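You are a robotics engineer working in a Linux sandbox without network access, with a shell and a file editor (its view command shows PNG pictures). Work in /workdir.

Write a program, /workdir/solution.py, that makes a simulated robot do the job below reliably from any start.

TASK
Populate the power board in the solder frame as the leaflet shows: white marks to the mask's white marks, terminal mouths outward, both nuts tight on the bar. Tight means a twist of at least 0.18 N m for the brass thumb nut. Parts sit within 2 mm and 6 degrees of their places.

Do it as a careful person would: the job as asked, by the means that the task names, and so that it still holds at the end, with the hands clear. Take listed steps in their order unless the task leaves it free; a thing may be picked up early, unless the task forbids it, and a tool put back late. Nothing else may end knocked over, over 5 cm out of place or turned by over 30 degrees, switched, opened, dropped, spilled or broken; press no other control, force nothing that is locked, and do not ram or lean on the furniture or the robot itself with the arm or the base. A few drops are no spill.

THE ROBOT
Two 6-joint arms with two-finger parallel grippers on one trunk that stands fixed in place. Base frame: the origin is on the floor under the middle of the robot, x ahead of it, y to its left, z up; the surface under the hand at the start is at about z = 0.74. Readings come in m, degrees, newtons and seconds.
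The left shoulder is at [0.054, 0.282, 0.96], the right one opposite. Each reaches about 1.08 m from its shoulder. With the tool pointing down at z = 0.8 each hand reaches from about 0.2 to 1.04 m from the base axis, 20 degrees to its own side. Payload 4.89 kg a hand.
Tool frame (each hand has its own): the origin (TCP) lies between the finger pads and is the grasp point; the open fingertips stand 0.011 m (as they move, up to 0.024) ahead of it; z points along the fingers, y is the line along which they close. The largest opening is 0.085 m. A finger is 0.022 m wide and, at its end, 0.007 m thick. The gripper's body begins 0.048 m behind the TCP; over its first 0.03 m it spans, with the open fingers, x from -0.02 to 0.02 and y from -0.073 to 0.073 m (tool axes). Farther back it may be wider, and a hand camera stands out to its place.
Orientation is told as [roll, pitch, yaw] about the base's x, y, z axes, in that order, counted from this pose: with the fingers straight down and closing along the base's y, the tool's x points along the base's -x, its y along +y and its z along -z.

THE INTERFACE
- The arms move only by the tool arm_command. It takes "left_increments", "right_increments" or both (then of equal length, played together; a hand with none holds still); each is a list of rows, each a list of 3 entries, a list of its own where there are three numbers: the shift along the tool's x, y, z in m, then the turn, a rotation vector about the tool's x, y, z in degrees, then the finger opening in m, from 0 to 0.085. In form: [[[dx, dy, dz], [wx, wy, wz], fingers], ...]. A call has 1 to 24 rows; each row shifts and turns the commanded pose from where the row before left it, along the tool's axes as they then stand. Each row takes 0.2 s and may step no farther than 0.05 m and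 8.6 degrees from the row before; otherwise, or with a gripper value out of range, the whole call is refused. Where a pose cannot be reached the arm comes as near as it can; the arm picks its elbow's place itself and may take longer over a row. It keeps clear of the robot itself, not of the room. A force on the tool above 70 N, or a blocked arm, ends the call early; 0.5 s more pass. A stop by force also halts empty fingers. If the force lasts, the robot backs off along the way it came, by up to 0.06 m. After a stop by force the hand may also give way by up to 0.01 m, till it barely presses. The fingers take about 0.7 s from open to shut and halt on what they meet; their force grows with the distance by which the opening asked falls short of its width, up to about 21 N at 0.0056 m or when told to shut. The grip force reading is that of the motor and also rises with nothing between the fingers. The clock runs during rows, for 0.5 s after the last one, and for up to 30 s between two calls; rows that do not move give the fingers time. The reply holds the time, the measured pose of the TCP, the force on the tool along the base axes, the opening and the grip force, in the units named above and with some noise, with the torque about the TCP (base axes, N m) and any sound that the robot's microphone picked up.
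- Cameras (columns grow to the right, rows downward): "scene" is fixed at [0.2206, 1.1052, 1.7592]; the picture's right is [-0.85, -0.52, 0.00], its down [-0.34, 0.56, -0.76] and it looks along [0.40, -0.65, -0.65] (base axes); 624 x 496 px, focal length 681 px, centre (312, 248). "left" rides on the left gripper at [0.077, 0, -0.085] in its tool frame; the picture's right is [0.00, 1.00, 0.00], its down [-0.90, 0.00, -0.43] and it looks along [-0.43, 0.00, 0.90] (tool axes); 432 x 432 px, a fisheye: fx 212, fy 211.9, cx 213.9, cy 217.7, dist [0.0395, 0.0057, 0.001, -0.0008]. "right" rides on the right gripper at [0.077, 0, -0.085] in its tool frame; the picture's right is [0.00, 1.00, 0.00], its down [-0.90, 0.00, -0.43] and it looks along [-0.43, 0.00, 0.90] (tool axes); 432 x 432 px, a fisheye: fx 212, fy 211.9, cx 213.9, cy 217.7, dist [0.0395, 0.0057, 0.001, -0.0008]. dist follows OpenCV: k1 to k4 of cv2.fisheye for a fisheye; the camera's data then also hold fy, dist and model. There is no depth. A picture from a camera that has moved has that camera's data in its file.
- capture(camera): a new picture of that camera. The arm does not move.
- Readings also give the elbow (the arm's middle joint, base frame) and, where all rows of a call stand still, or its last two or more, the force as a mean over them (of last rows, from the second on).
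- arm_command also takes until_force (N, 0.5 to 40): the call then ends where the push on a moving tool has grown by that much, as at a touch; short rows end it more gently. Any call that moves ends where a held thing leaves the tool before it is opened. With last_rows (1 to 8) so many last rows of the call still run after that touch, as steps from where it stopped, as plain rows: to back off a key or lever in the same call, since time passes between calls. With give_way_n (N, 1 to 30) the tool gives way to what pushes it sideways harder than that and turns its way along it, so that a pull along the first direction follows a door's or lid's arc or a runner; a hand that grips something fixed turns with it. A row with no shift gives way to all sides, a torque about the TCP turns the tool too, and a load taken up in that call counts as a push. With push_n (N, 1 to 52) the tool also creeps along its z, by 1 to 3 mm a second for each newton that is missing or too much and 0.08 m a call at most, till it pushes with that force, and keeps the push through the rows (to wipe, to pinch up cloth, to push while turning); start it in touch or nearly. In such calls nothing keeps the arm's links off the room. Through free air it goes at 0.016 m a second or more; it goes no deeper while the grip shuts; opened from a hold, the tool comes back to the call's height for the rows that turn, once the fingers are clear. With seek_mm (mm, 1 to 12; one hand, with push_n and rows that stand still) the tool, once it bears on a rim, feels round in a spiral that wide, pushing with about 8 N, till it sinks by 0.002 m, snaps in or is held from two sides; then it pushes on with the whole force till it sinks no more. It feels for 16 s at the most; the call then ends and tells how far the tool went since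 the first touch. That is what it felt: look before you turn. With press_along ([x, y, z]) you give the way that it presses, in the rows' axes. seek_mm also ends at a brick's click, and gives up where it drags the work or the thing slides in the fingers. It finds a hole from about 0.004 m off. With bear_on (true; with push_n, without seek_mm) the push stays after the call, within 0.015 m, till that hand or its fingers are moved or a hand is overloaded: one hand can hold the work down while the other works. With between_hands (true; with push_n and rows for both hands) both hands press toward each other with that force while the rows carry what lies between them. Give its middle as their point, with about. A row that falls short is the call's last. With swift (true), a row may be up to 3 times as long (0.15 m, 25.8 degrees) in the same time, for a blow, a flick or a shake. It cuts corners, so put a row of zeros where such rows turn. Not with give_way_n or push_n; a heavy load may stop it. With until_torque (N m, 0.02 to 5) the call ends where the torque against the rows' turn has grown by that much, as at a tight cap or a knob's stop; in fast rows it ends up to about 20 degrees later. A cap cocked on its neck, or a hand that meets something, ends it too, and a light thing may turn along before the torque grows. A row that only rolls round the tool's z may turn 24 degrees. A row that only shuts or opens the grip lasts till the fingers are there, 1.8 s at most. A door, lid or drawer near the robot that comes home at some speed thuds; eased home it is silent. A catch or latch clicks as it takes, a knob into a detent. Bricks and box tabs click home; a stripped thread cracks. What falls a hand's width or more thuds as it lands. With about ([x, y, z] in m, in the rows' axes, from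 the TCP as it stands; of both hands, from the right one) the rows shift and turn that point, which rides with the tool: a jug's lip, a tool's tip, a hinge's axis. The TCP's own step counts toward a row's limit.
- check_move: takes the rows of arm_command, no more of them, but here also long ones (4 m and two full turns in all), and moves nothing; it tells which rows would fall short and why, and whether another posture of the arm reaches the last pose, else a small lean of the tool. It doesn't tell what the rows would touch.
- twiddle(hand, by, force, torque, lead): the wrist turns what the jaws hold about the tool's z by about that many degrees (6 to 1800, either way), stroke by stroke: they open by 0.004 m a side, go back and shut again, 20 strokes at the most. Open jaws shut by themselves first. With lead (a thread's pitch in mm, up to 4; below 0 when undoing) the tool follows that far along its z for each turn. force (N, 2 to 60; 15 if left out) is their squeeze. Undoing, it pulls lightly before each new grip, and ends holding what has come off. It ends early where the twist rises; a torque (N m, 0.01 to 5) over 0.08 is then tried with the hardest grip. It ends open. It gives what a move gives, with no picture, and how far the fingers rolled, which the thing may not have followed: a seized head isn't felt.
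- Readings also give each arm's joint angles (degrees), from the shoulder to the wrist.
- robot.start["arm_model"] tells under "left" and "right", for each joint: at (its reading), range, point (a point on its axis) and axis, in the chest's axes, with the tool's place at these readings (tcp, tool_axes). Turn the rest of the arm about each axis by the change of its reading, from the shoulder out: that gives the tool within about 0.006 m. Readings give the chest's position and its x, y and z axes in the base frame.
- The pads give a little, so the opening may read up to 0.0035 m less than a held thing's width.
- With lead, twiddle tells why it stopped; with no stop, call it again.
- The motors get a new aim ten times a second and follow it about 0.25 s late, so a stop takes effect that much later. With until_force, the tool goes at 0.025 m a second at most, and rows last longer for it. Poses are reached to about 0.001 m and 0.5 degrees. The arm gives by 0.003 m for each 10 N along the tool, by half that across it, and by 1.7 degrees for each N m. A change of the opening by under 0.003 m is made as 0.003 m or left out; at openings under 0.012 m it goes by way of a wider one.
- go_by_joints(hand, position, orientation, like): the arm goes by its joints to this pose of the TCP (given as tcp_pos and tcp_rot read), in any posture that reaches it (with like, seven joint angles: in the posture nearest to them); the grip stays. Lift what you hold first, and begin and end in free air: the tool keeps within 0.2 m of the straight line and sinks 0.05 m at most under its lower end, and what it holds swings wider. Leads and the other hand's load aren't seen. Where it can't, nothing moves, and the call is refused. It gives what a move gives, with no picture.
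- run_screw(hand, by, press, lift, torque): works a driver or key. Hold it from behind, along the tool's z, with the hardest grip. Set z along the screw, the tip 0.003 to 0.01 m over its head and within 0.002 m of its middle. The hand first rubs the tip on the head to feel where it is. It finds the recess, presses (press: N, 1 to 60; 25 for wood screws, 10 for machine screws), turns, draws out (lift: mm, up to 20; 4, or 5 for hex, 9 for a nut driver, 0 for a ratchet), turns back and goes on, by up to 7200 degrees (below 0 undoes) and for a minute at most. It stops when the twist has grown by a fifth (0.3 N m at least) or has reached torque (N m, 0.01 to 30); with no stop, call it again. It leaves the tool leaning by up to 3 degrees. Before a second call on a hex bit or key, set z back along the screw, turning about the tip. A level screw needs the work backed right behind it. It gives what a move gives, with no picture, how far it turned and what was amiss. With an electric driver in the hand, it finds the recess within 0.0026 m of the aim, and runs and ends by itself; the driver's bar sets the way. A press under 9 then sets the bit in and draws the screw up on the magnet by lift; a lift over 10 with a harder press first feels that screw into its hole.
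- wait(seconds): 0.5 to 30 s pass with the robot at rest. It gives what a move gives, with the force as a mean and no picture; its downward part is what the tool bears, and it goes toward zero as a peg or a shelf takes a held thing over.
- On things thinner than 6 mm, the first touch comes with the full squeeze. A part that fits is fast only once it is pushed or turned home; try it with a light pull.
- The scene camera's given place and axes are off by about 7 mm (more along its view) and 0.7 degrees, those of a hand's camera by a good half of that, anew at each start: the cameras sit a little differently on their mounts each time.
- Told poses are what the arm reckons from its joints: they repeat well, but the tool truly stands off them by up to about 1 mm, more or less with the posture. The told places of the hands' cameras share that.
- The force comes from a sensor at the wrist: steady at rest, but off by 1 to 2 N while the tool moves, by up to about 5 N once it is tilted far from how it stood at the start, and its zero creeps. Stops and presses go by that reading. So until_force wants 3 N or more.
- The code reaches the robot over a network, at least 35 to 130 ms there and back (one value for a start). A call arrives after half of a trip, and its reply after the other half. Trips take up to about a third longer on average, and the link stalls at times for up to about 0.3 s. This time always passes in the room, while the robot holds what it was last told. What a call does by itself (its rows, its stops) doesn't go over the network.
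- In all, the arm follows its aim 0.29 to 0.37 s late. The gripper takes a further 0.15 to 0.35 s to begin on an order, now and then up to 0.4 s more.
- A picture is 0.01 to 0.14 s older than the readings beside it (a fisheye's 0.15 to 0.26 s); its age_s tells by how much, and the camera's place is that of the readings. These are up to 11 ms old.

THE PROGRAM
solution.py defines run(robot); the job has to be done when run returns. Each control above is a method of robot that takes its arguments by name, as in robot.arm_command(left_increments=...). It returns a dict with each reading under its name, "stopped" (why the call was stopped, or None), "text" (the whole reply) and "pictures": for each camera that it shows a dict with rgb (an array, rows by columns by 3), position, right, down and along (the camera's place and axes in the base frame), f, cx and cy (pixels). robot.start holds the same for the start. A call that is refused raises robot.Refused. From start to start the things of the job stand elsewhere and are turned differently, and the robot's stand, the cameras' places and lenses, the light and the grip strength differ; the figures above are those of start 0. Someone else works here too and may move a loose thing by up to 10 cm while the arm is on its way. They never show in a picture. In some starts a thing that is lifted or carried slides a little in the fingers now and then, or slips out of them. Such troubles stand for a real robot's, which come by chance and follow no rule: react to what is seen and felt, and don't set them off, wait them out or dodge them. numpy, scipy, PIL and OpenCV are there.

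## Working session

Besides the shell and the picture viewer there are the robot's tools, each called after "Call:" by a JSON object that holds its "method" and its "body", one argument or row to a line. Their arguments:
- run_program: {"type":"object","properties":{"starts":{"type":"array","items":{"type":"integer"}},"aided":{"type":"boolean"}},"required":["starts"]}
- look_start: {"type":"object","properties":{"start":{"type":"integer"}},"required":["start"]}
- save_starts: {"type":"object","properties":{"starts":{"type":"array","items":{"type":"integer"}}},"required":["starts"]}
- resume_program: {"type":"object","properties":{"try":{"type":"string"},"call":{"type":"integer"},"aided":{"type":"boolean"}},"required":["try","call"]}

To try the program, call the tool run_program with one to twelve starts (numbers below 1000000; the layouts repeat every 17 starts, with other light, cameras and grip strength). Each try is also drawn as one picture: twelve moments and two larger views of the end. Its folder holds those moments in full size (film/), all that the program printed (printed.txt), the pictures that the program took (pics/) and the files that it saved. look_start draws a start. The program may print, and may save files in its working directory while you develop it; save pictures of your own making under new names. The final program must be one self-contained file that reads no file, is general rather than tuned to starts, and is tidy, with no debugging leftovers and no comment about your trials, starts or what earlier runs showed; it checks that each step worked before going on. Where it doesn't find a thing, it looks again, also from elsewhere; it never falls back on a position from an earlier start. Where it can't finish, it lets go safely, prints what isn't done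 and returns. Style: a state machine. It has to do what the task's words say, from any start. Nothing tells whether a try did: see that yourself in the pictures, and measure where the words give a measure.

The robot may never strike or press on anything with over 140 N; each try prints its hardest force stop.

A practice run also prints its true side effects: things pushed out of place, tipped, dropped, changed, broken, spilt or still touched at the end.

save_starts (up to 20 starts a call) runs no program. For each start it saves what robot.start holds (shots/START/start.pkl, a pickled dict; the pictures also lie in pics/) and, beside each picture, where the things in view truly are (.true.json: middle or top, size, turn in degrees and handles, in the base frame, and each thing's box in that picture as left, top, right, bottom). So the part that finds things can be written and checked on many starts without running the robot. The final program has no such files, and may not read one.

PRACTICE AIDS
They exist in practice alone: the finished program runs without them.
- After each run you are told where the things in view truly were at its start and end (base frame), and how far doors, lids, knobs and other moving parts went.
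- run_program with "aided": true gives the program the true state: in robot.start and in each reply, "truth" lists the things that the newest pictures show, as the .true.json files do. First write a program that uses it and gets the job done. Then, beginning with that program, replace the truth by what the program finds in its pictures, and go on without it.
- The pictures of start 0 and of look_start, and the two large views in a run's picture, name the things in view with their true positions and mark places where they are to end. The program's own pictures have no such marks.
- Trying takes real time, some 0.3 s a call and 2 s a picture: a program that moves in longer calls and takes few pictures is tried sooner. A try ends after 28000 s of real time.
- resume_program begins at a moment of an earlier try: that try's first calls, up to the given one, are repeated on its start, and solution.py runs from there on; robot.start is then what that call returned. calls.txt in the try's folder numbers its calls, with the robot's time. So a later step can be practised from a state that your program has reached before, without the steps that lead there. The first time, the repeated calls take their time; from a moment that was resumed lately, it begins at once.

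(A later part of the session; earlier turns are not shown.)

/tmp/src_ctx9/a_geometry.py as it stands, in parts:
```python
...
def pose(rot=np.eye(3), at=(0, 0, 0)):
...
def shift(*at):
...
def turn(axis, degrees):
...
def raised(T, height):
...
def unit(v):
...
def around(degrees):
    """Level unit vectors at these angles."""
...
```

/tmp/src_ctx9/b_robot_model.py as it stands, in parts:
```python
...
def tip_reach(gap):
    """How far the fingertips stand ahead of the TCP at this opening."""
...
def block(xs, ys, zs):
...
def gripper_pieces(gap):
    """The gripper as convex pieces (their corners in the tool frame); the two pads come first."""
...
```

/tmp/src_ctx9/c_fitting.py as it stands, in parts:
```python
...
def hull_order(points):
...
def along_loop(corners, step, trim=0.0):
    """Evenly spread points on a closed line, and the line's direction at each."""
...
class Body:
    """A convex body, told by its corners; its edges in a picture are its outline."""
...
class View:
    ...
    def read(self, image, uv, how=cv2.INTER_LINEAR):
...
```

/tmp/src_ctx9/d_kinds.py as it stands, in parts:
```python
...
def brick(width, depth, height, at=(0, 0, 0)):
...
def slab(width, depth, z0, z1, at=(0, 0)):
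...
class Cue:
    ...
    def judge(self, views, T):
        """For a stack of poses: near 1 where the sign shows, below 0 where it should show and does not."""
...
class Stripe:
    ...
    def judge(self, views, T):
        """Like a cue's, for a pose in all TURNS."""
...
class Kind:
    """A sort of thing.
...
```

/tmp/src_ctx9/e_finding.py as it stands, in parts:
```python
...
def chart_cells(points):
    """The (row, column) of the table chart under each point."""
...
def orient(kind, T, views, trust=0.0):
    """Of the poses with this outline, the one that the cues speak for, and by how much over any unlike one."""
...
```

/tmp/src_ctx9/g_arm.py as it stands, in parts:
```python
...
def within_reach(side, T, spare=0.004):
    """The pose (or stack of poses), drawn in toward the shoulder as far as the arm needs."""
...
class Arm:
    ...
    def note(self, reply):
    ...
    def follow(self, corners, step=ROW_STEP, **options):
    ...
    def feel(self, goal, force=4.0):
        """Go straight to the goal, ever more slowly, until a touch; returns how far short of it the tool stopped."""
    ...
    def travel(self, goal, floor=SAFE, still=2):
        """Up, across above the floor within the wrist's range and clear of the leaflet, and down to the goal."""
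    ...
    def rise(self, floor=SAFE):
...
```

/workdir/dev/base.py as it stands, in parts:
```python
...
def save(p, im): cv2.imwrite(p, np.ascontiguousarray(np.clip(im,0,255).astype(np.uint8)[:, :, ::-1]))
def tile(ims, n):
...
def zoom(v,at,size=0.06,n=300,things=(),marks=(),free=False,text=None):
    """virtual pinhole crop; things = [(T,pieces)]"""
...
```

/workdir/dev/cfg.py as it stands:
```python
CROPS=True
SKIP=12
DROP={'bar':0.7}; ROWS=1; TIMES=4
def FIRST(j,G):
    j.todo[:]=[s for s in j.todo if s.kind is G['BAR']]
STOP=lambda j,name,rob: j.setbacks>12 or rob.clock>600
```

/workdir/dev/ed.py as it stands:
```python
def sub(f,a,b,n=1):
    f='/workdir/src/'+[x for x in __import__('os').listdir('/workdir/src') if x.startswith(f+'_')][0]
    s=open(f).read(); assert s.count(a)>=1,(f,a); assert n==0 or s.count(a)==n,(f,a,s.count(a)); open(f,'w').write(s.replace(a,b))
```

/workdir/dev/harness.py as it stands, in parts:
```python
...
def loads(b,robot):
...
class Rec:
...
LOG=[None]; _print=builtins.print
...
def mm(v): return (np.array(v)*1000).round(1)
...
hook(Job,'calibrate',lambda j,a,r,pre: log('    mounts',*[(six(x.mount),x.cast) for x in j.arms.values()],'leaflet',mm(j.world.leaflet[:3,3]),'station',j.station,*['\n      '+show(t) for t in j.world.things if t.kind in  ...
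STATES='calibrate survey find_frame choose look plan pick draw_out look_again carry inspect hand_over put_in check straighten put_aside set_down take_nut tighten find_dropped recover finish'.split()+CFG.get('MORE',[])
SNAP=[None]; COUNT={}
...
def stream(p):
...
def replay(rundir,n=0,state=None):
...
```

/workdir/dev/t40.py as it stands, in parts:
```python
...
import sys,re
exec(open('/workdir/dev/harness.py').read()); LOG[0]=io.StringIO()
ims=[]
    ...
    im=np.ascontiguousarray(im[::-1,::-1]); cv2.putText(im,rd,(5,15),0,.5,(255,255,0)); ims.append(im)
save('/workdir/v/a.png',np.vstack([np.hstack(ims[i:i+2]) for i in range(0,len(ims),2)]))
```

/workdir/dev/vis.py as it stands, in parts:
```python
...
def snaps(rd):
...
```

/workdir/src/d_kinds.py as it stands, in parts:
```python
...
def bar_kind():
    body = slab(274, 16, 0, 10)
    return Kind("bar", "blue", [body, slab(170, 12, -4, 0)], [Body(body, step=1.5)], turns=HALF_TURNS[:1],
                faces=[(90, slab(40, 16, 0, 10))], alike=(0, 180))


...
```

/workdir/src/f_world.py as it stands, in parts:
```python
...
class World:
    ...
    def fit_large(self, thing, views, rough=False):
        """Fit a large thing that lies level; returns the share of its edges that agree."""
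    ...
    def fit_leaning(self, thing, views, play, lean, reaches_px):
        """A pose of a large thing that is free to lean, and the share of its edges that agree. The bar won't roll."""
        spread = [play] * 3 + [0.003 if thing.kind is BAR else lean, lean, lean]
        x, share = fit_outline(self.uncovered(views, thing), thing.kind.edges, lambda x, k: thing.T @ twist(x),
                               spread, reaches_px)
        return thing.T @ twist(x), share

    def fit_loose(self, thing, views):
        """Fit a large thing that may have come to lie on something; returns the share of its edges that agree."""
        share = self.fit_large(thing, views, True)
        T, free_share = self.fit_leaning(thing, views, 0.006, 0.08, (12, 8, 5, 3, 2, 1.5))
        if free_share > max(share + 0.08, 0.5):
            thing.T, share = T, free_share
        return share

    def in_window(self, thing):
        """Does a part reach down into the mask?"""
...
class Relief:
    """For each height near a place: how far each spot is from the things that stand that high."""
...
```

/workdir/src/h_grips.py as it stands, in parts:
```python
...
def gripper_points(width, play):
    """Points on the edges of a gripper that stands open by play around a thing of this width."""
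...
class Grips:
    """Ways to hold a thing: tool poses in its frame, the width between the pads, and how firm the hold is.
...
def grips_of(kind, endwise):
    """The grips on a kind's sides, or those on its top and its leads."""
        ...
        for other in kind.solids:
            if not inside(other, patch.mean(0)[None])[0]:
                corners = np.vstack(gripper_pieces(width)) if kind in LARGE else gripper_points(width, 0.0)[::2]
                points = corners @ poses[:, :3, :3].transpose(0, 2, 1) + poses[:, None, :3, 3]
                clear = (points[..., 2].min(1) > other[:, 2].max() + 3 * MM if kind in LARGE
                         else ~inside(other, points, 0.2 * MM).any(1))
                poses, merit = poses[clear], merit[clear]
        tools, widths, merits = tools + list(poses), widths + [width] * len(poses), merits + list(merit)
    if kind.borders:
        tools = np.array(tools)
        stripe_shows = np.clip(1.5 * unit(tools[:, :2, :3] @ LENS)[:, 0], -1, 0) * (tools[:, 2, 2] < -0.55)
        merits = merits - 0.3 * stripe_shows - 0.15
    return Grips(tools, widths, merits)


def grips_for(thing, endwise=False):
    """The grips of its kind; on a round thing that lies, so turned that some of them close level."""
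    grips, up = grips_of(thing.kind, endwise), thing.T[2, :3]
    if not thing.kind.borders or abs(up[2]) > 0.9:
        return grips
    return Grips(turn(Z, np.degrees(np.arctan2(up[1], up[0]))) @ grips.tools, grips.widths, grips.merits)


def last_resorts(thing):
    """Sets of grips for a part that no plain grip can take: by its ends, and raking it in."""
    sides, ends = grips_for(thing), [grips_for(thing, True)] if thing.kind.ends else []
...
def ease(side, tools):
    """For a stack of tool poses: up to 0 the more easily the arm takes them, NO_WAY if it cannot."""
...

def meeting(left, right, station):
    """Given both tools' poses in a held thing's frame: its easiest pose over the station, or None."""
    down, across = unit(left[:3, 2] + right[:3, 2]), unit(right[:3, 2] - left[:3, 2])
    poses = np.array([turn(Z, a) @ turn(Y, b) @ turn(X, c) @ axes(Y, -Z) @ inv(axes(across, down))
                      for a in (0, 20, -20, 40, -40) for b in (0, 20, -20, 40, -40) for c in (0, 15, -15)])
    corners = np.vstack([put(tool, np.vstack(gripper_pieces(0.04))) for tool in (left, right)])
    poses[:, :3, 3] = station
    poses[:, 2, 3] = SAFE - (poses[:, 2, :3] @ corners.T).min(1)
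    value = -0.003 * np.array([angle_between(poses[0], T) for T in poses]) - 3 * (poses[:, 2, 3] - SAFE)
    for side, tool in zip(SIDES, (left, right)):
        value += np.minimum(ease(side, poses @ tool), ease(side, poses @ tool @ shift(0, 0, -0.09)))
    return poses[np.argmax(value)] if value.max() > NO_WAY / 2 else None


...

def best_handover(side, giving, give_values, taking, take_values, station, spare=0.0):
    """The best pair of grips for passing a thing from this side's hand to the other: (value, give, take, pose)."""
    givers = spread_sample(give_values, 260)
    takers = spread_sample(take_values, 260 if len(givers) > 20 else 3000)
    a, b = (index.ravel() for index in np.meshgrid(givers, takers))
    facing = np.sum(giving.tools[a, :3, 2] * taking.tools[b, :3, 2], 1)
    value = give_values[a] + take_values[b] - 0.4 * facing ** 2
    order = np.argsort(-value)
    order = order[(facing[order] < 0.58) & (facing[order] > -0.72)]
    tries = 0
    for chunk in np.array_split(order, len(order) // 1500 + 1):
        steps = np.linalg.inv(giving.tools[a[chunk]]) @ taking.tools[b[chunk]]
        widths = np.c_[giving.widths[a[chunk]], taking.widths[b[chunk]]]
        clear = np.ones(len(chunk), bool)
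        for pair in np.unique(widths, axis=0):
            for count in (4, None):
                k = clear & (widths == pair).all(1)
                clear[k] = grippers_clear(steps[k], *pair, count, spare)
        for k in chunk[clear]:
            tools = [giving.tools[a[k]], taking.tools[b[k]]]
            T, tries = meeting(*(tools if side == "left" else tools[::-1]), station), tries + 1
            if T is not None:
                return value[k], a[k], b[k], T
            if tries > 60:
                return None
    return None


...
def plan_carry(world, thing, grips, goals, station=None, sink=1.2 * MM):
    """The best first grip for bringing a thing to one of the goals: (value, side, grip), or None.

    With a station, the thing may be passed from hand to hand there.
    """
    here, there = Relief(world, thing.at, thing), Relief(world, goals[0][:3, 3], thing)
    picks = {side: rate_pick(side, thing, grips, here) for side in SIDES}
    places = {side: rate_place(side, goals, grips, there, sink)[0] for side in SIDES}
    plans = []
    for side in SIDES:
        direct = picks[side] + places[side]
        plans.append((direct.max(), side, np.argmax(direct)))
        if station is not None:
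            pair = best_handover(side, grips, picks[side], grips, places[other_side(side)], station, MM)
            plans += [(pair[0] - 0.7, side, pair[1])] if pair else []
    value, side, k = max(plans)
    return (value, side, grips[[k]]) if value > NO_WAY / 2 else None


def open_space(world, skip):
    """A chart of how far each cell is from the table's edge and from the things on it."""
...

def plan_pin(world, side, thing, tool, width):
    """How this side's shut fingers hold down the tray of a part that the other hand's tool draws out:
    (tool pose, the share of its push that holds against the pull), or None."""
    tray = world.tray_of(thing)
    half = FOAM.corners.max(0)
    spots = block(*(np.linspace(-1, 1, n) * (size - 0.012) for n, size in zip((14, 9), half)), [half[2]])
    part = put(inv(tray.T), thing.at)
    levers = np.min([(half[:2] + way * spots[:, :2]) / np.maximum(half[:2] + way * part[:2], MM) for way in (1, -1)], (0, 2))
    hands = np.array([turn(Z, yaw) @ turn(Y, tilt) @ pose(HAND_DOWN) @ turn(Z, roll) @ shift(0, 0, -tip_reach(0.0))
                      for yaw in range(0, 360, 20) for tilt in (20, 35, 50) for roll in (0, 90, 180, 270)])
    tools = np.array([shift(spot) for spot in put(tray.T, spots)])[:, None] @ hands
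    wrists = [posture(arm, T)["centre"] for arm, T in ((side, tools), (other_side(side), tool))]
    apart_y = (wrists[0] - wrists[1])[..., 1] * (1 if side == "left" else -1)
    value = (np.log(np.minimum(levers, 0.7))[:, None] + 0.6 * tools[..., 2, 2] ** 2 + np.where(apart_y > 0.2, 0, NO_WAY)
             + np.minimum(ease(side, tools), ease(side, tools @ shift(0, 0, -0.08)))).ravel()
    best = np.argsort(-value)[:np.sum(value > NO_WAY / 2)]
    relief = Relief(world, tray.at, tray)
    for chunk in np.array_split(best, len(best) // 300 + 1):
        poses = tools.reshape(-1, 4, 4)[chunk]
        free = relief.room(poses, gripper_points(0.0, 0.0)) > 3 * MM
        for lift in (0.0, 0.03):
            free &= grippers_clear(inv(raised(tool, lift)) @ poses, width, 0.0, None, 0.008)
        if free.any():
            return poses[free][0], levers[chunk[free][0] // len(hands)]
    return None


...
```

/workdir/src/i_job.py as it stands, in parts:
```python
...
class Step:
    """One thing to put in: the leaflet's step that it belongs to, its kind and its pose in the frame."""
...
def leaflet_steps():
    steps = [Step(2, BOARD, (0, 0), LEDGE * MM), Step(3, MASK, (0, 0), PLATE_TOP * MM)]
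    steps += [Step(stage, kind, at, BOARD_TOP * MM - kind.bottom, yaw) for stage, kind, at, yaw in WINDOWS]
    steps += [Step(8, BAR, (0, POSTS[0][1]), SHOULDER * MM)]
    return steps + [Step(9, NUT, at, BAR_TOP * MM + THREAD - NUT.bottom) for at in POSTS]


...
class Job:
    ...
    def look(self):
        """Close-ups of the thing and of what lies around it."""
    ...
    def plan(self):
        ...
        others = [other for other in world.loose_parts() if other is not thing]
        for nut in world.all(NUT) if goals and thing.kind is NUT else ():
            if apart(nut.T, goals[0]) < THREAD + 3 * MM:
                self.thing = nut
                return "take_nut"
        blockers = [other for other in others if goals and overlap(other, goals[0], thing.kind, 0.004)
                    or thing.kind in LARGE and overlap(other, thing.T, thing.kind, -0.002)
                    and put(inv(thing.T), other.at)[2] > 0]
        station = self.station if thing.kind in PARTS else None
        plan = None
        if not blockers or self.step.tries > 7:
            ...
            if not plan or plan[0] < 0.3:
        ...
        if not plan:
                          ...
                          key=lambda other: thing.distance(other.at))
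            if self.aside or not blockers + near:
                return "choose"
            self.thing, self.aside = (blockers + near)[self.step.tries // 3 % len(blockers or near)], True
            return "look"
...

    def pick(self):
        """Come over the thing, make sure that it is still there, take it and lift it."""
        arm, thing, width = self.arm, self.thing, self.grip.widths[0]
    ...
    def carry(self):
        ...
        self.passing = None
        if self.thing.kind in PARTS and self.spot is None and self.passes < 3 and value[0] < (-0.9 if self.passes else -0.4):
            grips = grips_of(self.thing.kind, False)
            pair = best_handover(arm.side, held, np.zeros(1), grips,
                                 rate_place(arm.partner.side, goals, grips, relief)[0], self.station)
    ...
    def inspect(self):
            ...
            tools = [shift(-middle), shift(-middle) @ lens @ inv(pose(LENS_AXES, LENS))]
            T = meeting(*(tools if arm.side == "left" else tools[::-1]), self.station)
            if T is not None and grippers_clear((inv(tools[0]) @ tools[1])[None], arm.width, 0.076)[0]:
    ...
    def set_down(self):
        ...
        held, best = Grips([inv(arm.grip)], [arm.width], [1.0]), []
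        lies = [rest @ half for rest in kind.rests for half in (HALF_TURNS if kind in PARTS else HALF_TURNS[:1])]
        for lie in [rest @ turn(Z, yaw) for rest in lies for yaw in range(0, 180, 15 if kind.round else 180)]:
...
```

```bash
cd /workdir; cat > /tmp/e3.py <<'EOF'
exec(open('/workdir/dev/ed.py').read())
sub('d','''    body = slab(274, 16, 0, 10)
    return Kind("bar", "blue", [body, slab(170, 12, -4, 0)], [Body(body, step=1.5)], turns=HALF_TURNS[:1],
                faces=[(90, slab(40, 16, 0, 10))], alike=(0, 180))
''','''    body, pads, middle = brick(274, 16, 10), np.array([-75, -26, 26, 75]), brick(40, 16, 10)
    cues = [Cue(block((-119, 119), (-2, 2), [z]), block((-128, 128), (-1, 1), [z]), np.sign(z) * Z, 1.2, "blue")
            for z in (5, -5)]
    cues.append(Cue(block(np.r_[pads - 3, pads + 3], [0], [-7.5]), block((-95, -50, 0, 50, 95), [0], [-7.5]), -Z,
                    1.2, "black", 0.5))
    kind = Kind("bar", "blue", [body] + [slab(15, 12, -9, -5, (x, 0)) for x in pads], [Body(body, step=1.5)], cues,
                HALF_TURNS[::2], BOX_RESTS[:2], [(90, middle)], alike=(0, 180), shades=["blue"] + ["black"] * 4)
    kind.ends = [(Z, middle * MM)]
    return kind
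''')
sub('i','Step(8, BAR, (0, POSTS[0][1]), SHOULDER * MM)','Step(8, BAR, (0, POSTS[0][1]), (SHOULDER + BAR_TOP) / 2 * MM)')
sub('f','''        """Fit a large thing that may have come to lie on something; returns the share of its edges that agree."""
        share = self.fit_large(thing, views, True)
        T, free_share = self.fit_leaning(thing, views, 0.006, 0.08, (12, 8, 5, 3, 2, 1.5))
        if free_share > max(share + 0.08, 0.5):
            thing.T, share = T, free_share
        return share
''','''        """Fit a large thing that may lie on something or on its side; returns the share of its edges that agree."""
        kind, start, fits = thing.kind, thing.T, []
        for rest in kind.rests:
            thing.T = start @ rest
            share = self.fit_large(thing, views, True)
            T, free_share = self.fit_leaning(thing, views, 0.006, 0.08, (12, 8, 5, 3, 2, 1.5))
            T, share = (T, free_share) if free_share > max(share + 0.08, 0.5) else (thing.T, share)
            fits.append((share + 0.5 * sum(cue.judge(views, T @ kind.turns) for cue in kind.cues).max(), share, T))
        _, share, thing.T = max(fits, key=itemgetter(0))
        return share
''')
sub('f','''free to lean, and the share of its edges that agree. The bar won't roll."""''','''free to lean, but not to roll, and the share of its edges that agree."""''')
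sub('h','''    if kind.borders:
        tools = np.array(tools)
        stripe_shows = np.clip(1.5 * unit(tools[:, :2, :3] @ LENS)[:, 0], -1, 0) * (tools[:, 2, 2] < -0.55)
        merits = merits - 0.3 * stripe_shows - 0.15
    return Grips(tools, widths, merits)
''','''    if kind.borders:
        tools = np.array(tools)
        stripe_shows = np.clip(1.5 * unit(tools[:, :2, :3] @ LENS)[:, 0], -1, 0) * (tools[:, 2, 2] < -0.55)
        merits = merits - 0.3 * stripe_shows - 0.15
    return all_round(Grips(tools, widths, merits)) if kind is BAR else Grips(tools, widths, merits)


def all_round(grips):
    """The grips on the bar's middle, and the like from its other sides and between its pads."""
    tips = grips.tools[:, :3, :3] @ (tip_reach(grips.widths[0]) * Z) + grips.tools[:, :3, 3]
    plain = grips[(abs(tips[:, 0]) < 3 * MM) & (grips.tools[:, 2, 2] < -0.85)]
    sets = [(grips, 0, 0)] + [(plain, x * MM, roll) for roll in (0, 90, 180, 270)
                              for x in ((0, -50, 50) if roll else (-50, -35, 35, 50))]
    return Grips(np.concatenate([shift(x, 0, 0) @ turn(X, roll) @ some.tools for some, x, roll in sets]),
                 np.concatenate([some.widths - 6 * MM * (roll % 180 > 0) for some, _, roll in sets]),
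                 np.concatenate([some.merits - 12 * abs(x) for some, x, _ in sets]))
''')
sub('h','''def meeting(left, right, station):
    """Given both tools' poses in a held thing's frame: its easiest pose over the station, or None."""''','''def meeting(kind, left, right, station):
    """Given both tools' poses in a held thing's frame: its easiest pose over the station, or None."""''')
sub('h','''    corners = np.vstack([put(tool, np.vstack(gripper_pieces(0.04))) for tool in (left, right)])
''','''    corners = np.vstack([put(tool, np.vstack(gripper_pieces(0.04))) for tool in (left, right)] + [kind.corners])
''')
sub('h','def best_handover(side, giving,','def best_handover(kind, side, giving,')
sub('h','meeting(*(tools if side == "left" else tools[::-1]), station)','meeting(kind, *(tools if side == "left" else tools[::-1]), station)')
sub('h','best_handover(side, grips, picks[side]','best_handover(thing.kind, side, grips, picks[side]')
sub('i','meeting(*(tools if arm.side','meeting(self.thing.kind, *(tools if arm.side')
sub('i','best_handover(arm.side, held,','best_handover(self.thing.kind, arm.side, held,')
sub('i','''        if self.thing.kind in PARTS and self.spot is None and self.passes < 3 and value[0] < (-0.9 if self.passes else -0.4):
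''','''        awkward = self.spot is None and self.passes < 3 and value[0] < (-0.9 if self.passes else -0.4)
        if awkward and self.thing.kind not in (BOARD, MASK):
''')
sub('i','''        station = self.station if thing.kind in PARTS else None
''','''        station = self.station if thing.kind in PARTS or thing.T[2, 2] < 0.7 else None
''')
sub('i','''            if self.aside or not blockers + near:
                return "choose"
''','''            if self.aside or not blockers + near or not blockers and self.step.tries % 3 == 0:
                return "choose" if thing.kind in (BOARD, MASK) or world.in_window(thing) else "drag"
''')
sub('i','''    def pick(self):
''','''    def drag(self):
        """Bear on the thing's top with shut fingers, and draw it out to where the fingers can go round it."""
        plan = plan_drag(self.world, self.thing)
        if plan is None:
            return "choose"
        side, tool, step = plan
        arm = self.use(self.arms[side])
        arm.opening = 0.0
        arm.travel(within_reach(side, raised(tool, 0.02)))
        if arm.feel(raised(tool, -0.012)) > MM:
            arm.follow([shift(step) @ arm.aim], step=0.004, push_n=6, press_along=(-arm.T[2, :3]).tolist())
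            self.thing.T, self.thing.doubt = shift(step) @ self.thing.T, ROUGH
        arm.rise()
        arm.aim = arm.T
        return "look_again"

    def pick(self):
''')
sub('i','(HALF_TURNS if kind in PARTS else HALF_TURNS[:1])','(HALF_TURNS if kind in PARTS else kind.turns)')
sub('h','''def plan_pin(world''','''def plan_drag(world, thing):
    """How shut fingers that bear on a thing's top can draw it into the open: (side, tool pose, shift), or None."""
    relief, corners = Relief(world, thing.at, thing), put(thing.T, np.vstack(thing.kind.solids))
    rim = along_loop(corners[hull_order(corners[:, :2])] * [1, 1, 0], 0.004)[0] + thing.at[2] * Z
    top = np.r_[thing.at[:2], corners[np.linalg.norm((corners - thing.at)[:, :2], axis=1) < 0.04, 2].max()]
    hands = np.array([turn(Z, yaw) @ turn(Y, tilt) @ pose(HAND_DOWN) @ turn(Z, roll) @ shift(0, 0, -tip_reach(0.0))
                      for yaw in range(0, 360, 15) for tilt in (0, 15) for roll in (0, 90, 180, 270)])
    inland, plans = open_space(world, world.things), []
    for side, step in product(SIDES, 0.028 * around(np.arange(0.0, 360, 20))):
        rooms = relief.room(np.array([shift(share * step) for share in (0.25, 0.5, 0.75, 1)]), rim)
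        tools = shift(top + 0.1 * step) @ hands
        room = np.minimum(*(relief.room(shift(share * step) @ tools, gripper_points(0.0, 0.0)) for share in (0, 1)))
        value = np.where(room > 0, ease(side, tools) + 60 * np.minimum(room, 0.004) - 3 * tools[:, 2, 2], NO_WAY)
        if rooms.min() > 0 and inland[chart_cells(thing.at + step)] > 0.025 and value.max() > NO_WAY / 2:
            plans.append((value.max() + 30 * rooms.sum(), side, tools[np.argmax(value)], step))
    return max(plans, key=itemgetter(0))[1:] if plans else None


def plan_pin(world''')
s=open('/workdir/dev/harness.py').read()
s=s.replace("look plan pick draw_out","look plan drag pick draw_out"); open('/workdir/dev/harness.py','w').write(s)
EOF
python3 /tmp/e3.py
cat > /tmp/t6.py <<'EOF'
exec(open('/workdir/dev/harness.py').read()); LOG[0]=io.StringIO()
import glob
g=grips_of(BAR,False); _print(len(g.tools),np.unique(g.widths))
for rd in sorted(glob.glob('/workdir/runs/03[4-7]*')+glob.glob('/workdir/runs/02[13]*')):
    rd=rd.split('/')[-1]
    calls=None; done=0
    for k,s,b in stream(f'/workdir/runs/{rd}/snaps.pkl'):
        if s!='look': continue
        try: j=loads(b,None)
        except Exception as e: break
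        if j.thing.kind is not BAR: continue
        if done>=(1 if '037_start36' not in rd else 9): break
        done+=1
        if calls is None: calls={k_:(name,kw,r) for k_,name,kw,r in stream(f'/workdir/runs/{rd}/calls.pkl')}
        views=[]
        for n in range(k+1,k+9):
            if len(views)<3 and calls[n][0]=='capture':
                side=calls[n][1]['camera']; a=j.arms[side]; a.robot=Rec(None,n-1,{0:calls[min(calls)],n:calls[n]}); a.note(calls[n][2]); a.partner.T=a.partner.rest
                views.append(a.look())
        t=j.thing; t.T=t.T@shift(0,0,0.005); LOG[0]=io.StringIO()
        share=j.world.fit_loose(t,views); T,lead=orient(BAR,t.T,views,0.2)
        tr=[x for x in (calls[n][2].get('truth') or calls[n-1][2].get('truth') or calls[n-2][2].get('truth') or []) if 'down bar' in x['name']]
        _print(rd,k,'%.2f'%share,mm(T[:3,3]).round(),T[:3,2].round(2),'lead %.2f'%lead,re.findall(r'sits bar (\S+)',LOG[0].getvalue()) if (re:=__import__('re')) else 0,
           [np.round([c.judge(views,T@r@BAR.turns).max() for c in BAR.cues],2) for r in BAR.rests], tr and (tr[0]['tilt'],))
EOF
python3 /tmp/t6.py
```

```text
248 [0.01  0.016]Traceback (most recent call last):
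  File "/tmp/t6.py", line 18, in <module>
    side=calls[n][1]['camera']; a=j.arms[side]; a.robot=Rec(None,n-1,{0:calls[min(calls)],n:calls[n]}); a.note(calls[n][2]); a.partner.T=a.partner.rest
                                                                                                        ~~~~~~^^^^^^^^^^^^^
  File "/workdir/src/g_arm.py", line 72, in note
    self.T = tool_pose(reply[key + "tcp_pos"], reply[key + "tcp_rot"])
                       ~~~~~^^^^^^^^^^^^^^^^^
KeyError: 'left_tcp_pos'
```

```bash
cd /workdir; sed -i 's/a.note(calls\[n\]\[2\]); a.partner.T/a.note(calls[n-1][2]); a.partner.T/' /tmp/t6.py; python3 /tmp/t6.py 2>&1 | sed 's/array//g' | cut -c1-190
```

```text
248 [0.01  0.016]
021_start0 707 0.95 [753. 111. 750.] [0. 0. 1.] lead 0.38 ['0.95', '0.42'] [([ 0.6 ,  0.6 , -0.08]), ([ 0.  ,  0.  , -0.23])] []
021_start1 610 0.83 [714. 143. 749.] [-0.01 -0.    1.  ] lead 0.44 ['0.83', '0.62'] [([0.21, 0.21, 0.  ]), ([ 0.  ,  0.  , -0.22])] []
021_start5 616 0.97 [769.  99. 748.] [0. 0. 1.] lead 0.45 ['0.98', '0.33'] [([0.54, 0.54, 0.  ]), ([-0.11, -0.11, -0.23])] []
021_start6 716 0.84 [711. 150. 749.] [0. 0. 1.] lead 0.45 ['0.84', '0.51'] [([0.73, 0.73, 0.  ]), ([ 0.  ,  0.  , -0.22])] []
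023_start10 680 0.91 [782.  64. 748.] [0. 0. 1.] lead 0.45 ['0.91', '0.55'] [([0.29, 0.29, 0.  ]), ([-0.01, -0.01, -0.21])] (0,)
023_start11 827 0.85 [710. 150. 749.] [-0.  0.  1.] lead 0.45 ['0.86', '0.66'] [([0.6, 0.6, 0. ]), ([ 0.  ,  0.  , -0.25])] (0,)
023_start8 650 0.81 [704.  53. 748.] [-0.  0.  1.] lead 0.45 ['0.81', '0.60'] [([0.54, 0.54, 0.  ]), ([-0.09, -0.09, -0.25])] (0,)
034_start12 639 0.81 [715. 121. 749.] [ 0. -0.  1.] lead 0.45 ['0.81', '0.55'] [([0.39, 0.39, 0.  ]), ([ 0.  ,  0.  , -0.22])] (0,)
034_start13 612 0.99 [736.  -6. 749.] [0. 0. 1.] lead 0.46 ['0.99', '0.57'] [([0.68, 0.68, 0.  ]), ([-0.1 , -0.1 , -0.23])] (0,)
034_start14 671 0.85 [710. 100. 749.] [-0.  0.  1.] lead 0.45 ['0.85', '0.46'] [([0.79, 0.79, 0.  ]), ([ 0.  ,  0.  , -0.23])] (0,)
034_start15 852 0.98 [733.  57. 750.] [-0.  0.  1.] lead 0.45 ['0.98', '0.59'] [([0.35, 0.35, 0.  ]), ([-0.1 , -0.1 , -0.22])] (0,)
034_start16 644 0.99 [690. -29. 748.] [-0.  0.  1.] lead 0.46 ['0.99', '0.47'] [([0.68, 0.68, 0.  ]), ([-0.11, -0.11, -0.24])] (0,)
034_start9 685 0.77 [712. 124. 750.] [-0.  0.  1.] lead 0.44 ['0.77', '0.40'] [([0.33, 0.33, 0.  ]), ([ 0.  ,  0.  , -0.21])] (0,)
035_start18 903 0.84 [715. 143. 750.] [-0.  0.  1.] lead 0.45 ['0.84', '0.65'] [([0.52, 0.52, 0.  ]), ([ 0.  ,  0.  , -0.22])] (0,)
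035_start23 1040 0.73 [711. 149. 749.] [-0. -0.  1.] lead 0.44 ['0.73', '0.64'] [([0.16, 0.16, 0.  ]), ([ 0.  ,  0.  , -0.21])] (0,)
035_start25 1141 0.94 [704.  51. 750.] [-0.01  0.    1.  ] lead 0.45 ['0.95', '0.61'] [([0.5, 0.5, 0. ]), ([-0.08, -0.08, -0.24])] (0,)
035_start27 1143 0.81 [782.  62. 749.] [ 0. -0.  1.] lead 0.44 ['0.81', '0.65'] [([0.69, 0.69, 0.  ]), ([ 0.  ,  0.  , -0.21])] (0,)
036_start28 146 0.90 [710. 149. 748.] [0. 0. 1.] lead 0.44 ['0.90', '0.50'] [([0.42, 0.42, 0.  ]), ([ 0.  ,  0.  , -0.21])] (0,)
036_start29 144 0.86 [715. 120. 749.] [0. 0. 1.] lead 0.45 ['0.86', '0.63'] [([0.28, 0.28, 0.  ]), ([ 0.  ,  0.  , -0.22])] (0,)
036_start31 114 0.99 [711. 100. 750.] [-0.  0.  1.] lead 0.45 ['0.99', '0.49'] [([0.74, 0.74, 0.  ]), ([-0.1 , -0.1 , -0.23])] (0,)
036_start32 133 0.98 [733.  58. 749.] [-0.  0.  1.] lead 0.45 ['0.97', '0.59'] [([0.32, 0.32, 0.  ]), ([-0.09, -0.09, -0.23])] (0,)
036_start34 142 0.97 [752. 110. 750.] [-0.  0.  1.] lead 0.45 ['0.97', '0.61'] [([0.09, 0.09, 0.  ]), ([-0.1 , -0.1 , -0.23])] (0,)
037_start35 51 0.84 [714. 142. 750.] [-0.  0.  1.] lead 0.45 ['0.84', '0.47'] [([0.46, 0.46, 0.  ]), ([ 0.  ,  0.  , -0.23])] (0,)
037_start36 51 0.90 [740. 116. 749.] [0. 0. 1.] lead 0.45 ['0.90', '0.61'] [([0.47, 0.47, 0.  ]), ([ 0.  ,  0.  , -0.19])] (0,)
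037_start36 73 0.86 [752. 121. 748.] [-0.99  0.15 -0.  ] lead 0.07 ['0.63', '0.86'] [([0.08, 0.08, 0.07]), ([0., 0., 0.])] (90,)
037_start36 86 0.83 [755. 121. 748.] [-0.99  0.15 -0.  ] lead 0.01 ['0.62', '0.83'] [([ 0.2,  0.2, -0. ]), ([0., 0., 0.])] (90,)
037_start36 99 0.83 [758. 120. 748.] [-0.99  0.15 -0.  ] lead 0.08 ['0.64', '0.83'] [([0.21, 0.21, 0.06]), ([0., 0., 0.])] (90,)
037_start36 121 0.82 [770. 124. 748.] [-0.98  0.19 -0.  ] lead 0.08 ['0.62', '0.50'] [([0.14, 0.14, 0.01]), ([0., 0., 0.])] (90,)
037_start36 148 0.81 [770. 125. 748.] [-0.98  0.19  0.  ] lead 0.06 ['0.65', '0.53'] [([0.03, 0.03, 0.01]), ([0., 0., 0.])] (90,)
037_start36 176 0.84 [768. 125. 749.] [ 0.98 -0.19 -0.  ] lead 0.16 ['0.59', '0.84'] [([ 0.  ,  0.  , -0.22]), ([0., 0., 0.])] (90,)
037_start36 190 0.91 [768. 125. 749.] [-0.98  0.19  0.  ] lead 0.01 ['0.54', '0.55'] [([ 0.2 ,  0.2 , -0.03]), ([0., 0., 0.])] (90,)
037_start38 51 0.98 [767. 177. 749.] [0. 0. 1.] lead 0.45 ['0.98', '0.48'] [([0.72, 0.72, 0.  ]), ([-0.1 , -0.1 , -0.23])] (0,)
037_start39 51 0.90 [769.  99. 748.] [ 0. -0.  1.] lead 0.45 ['0.90', '0.51'] [([0.61, 0.61, 0.  ]), ([ 0.  ,  0.  , -0.24])] (0,)
```

```bash
cd /workdir; sed -n 130,175p src/c_fitting.py; cat > /tmp/t7.py <<'EOF'
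exec(open('/workdir/dev/harness.py').read()); LOG[0]=io.StringIO()
rd='037_start36'; calls={k_:(name,kw,r) for k_,name,kw,r in stream(f'/workdir/runs/{rd}/calls.pkl')}; out=[]; sets=[]
for k in (73,86,121,148,176,190):
    j=replay(rd,k,'look'); views=[]
    for n in range(k+1,k+9):
        if len(views)<3 and calls[n][0]=='capture':
            side=calls[n][1]['camera']; a=j.arms[side]; a.robot=Rec(None,n-1,{0:calls[min(calls)],n:calls[n]}); a.note(calls[n-1][2]); a.partner.T=a.partner.rest
            views.append(a.look())
    t=j.thing; t.T=t.T@shift(0,0,0.005); j.world.fit_loose(t,views); T=min(t.T@BAR.turns,key=lambda T:T[0,2])
    _print(k,[np.round(c.judge(views,T@BAR.turns),2) for c in BAR.cues[2:]])
    if k in(73,176):
        for v in views: out.append(zoom(v,put(T,np.array([.03,0,0])),.09,400,[(T,[Body(s/MM,step=2.5) for s in BAR.solids[1:]])],put(T,[[0,0,0]]),True,''))
save('/workdir/v/a.png',tile(out,3))
EOF
python3 /tmp/t7.py
```

```text
        sample = sample[sample.min(1) > 70]
        tint, found, green = np.log(sample[:, ::2] / sample[:, 1:2]), start, 185.0
        for width in widths:
            near = np.linalg.norm(tint - found, axis=1) < width
            if near.sum() > 400:
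                found, green = np.median(tint[near], 0), np.median(sample[near, 1])
        return found, green

    def balance(self, cast):
        """Scale the colours so that the table gets its standard colour."""
        green = self.table_tint(cast, (0.04, 0.03))[1]
        self.rgb *= (TABLE_COLOUR / green / np.exp([cast[0], 0, cast[1]])).astype(np.float32)

    def map(self, name):
        """A picture-sized map: "light", its log "shade", "ridge" (thin light lines) or the evidence for colours."""
        if name not in self.maps:
            if name == "light":
                self.maps[name] = self.rgb.min(2)
            elif name == "shade":
                self.maps[name] = np.log(self.map("light") + 15)
            elif name == "ridge":
                thin = cv2.morphologyEx(self.map("light"), cv2.MORPH_TOPHAT, np.ones((5, 5), np.uint8))
                self.maps[name] = cv2.dilate(thin, cv2.getStructuringElement(cv2.MORPH_CROSS, (3, 3)))
            else:
                self.maps[name] = colour_evidence(cv2.GaussianBlur(self.rgb, (0, 0), 0.6), name)
            for old in list(self.maps)[:-5]:
                del self.maps[old]
        return self.maps[name]

    def pixels(self, Q):
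        """Where points given in the camera's frame show."""
        x, y = Q[..., 0], Q[..., 1]
        r = np.sqrt(x * x + y * y) + 1e-12
        off = np.minimum(np.arctan2(r, Q[..., 2]), 1.9)
        t, (k1, k2, k3, k4) = off * off, self.bend
        scale = off * (1 + t * (k1 + t * (k2 + t * (k3 + t * k4)))) / r
        return np.stack([x * scale * self.focal[0] + self.middle[0], y * scale * self.focal[1] + self.middle[1]], -1)

    def project(self, points):
        kind = np.float32 if points.size > 9000 else float
        return self.pixels((points.astype(kind) - self.eye.astype(kind)) @ self.T[:3, :3].astype(kind))

    def without(self, bodies, margin=2):
        """The same view with the pixels of these convex bodies marked as blocked."""
        other = copy.copy(self)
        other.free = self.free.copy()
73 [array([ 0.07, -0.21])]
86 [array([-0.  , -0.21])]
121 [array([ 0.01, -0.27])]
148 [array([ 0.01, -0.26])]
176 [array([-0.22, -0.26])]
190 [array([-0.03, -0.25])]
```

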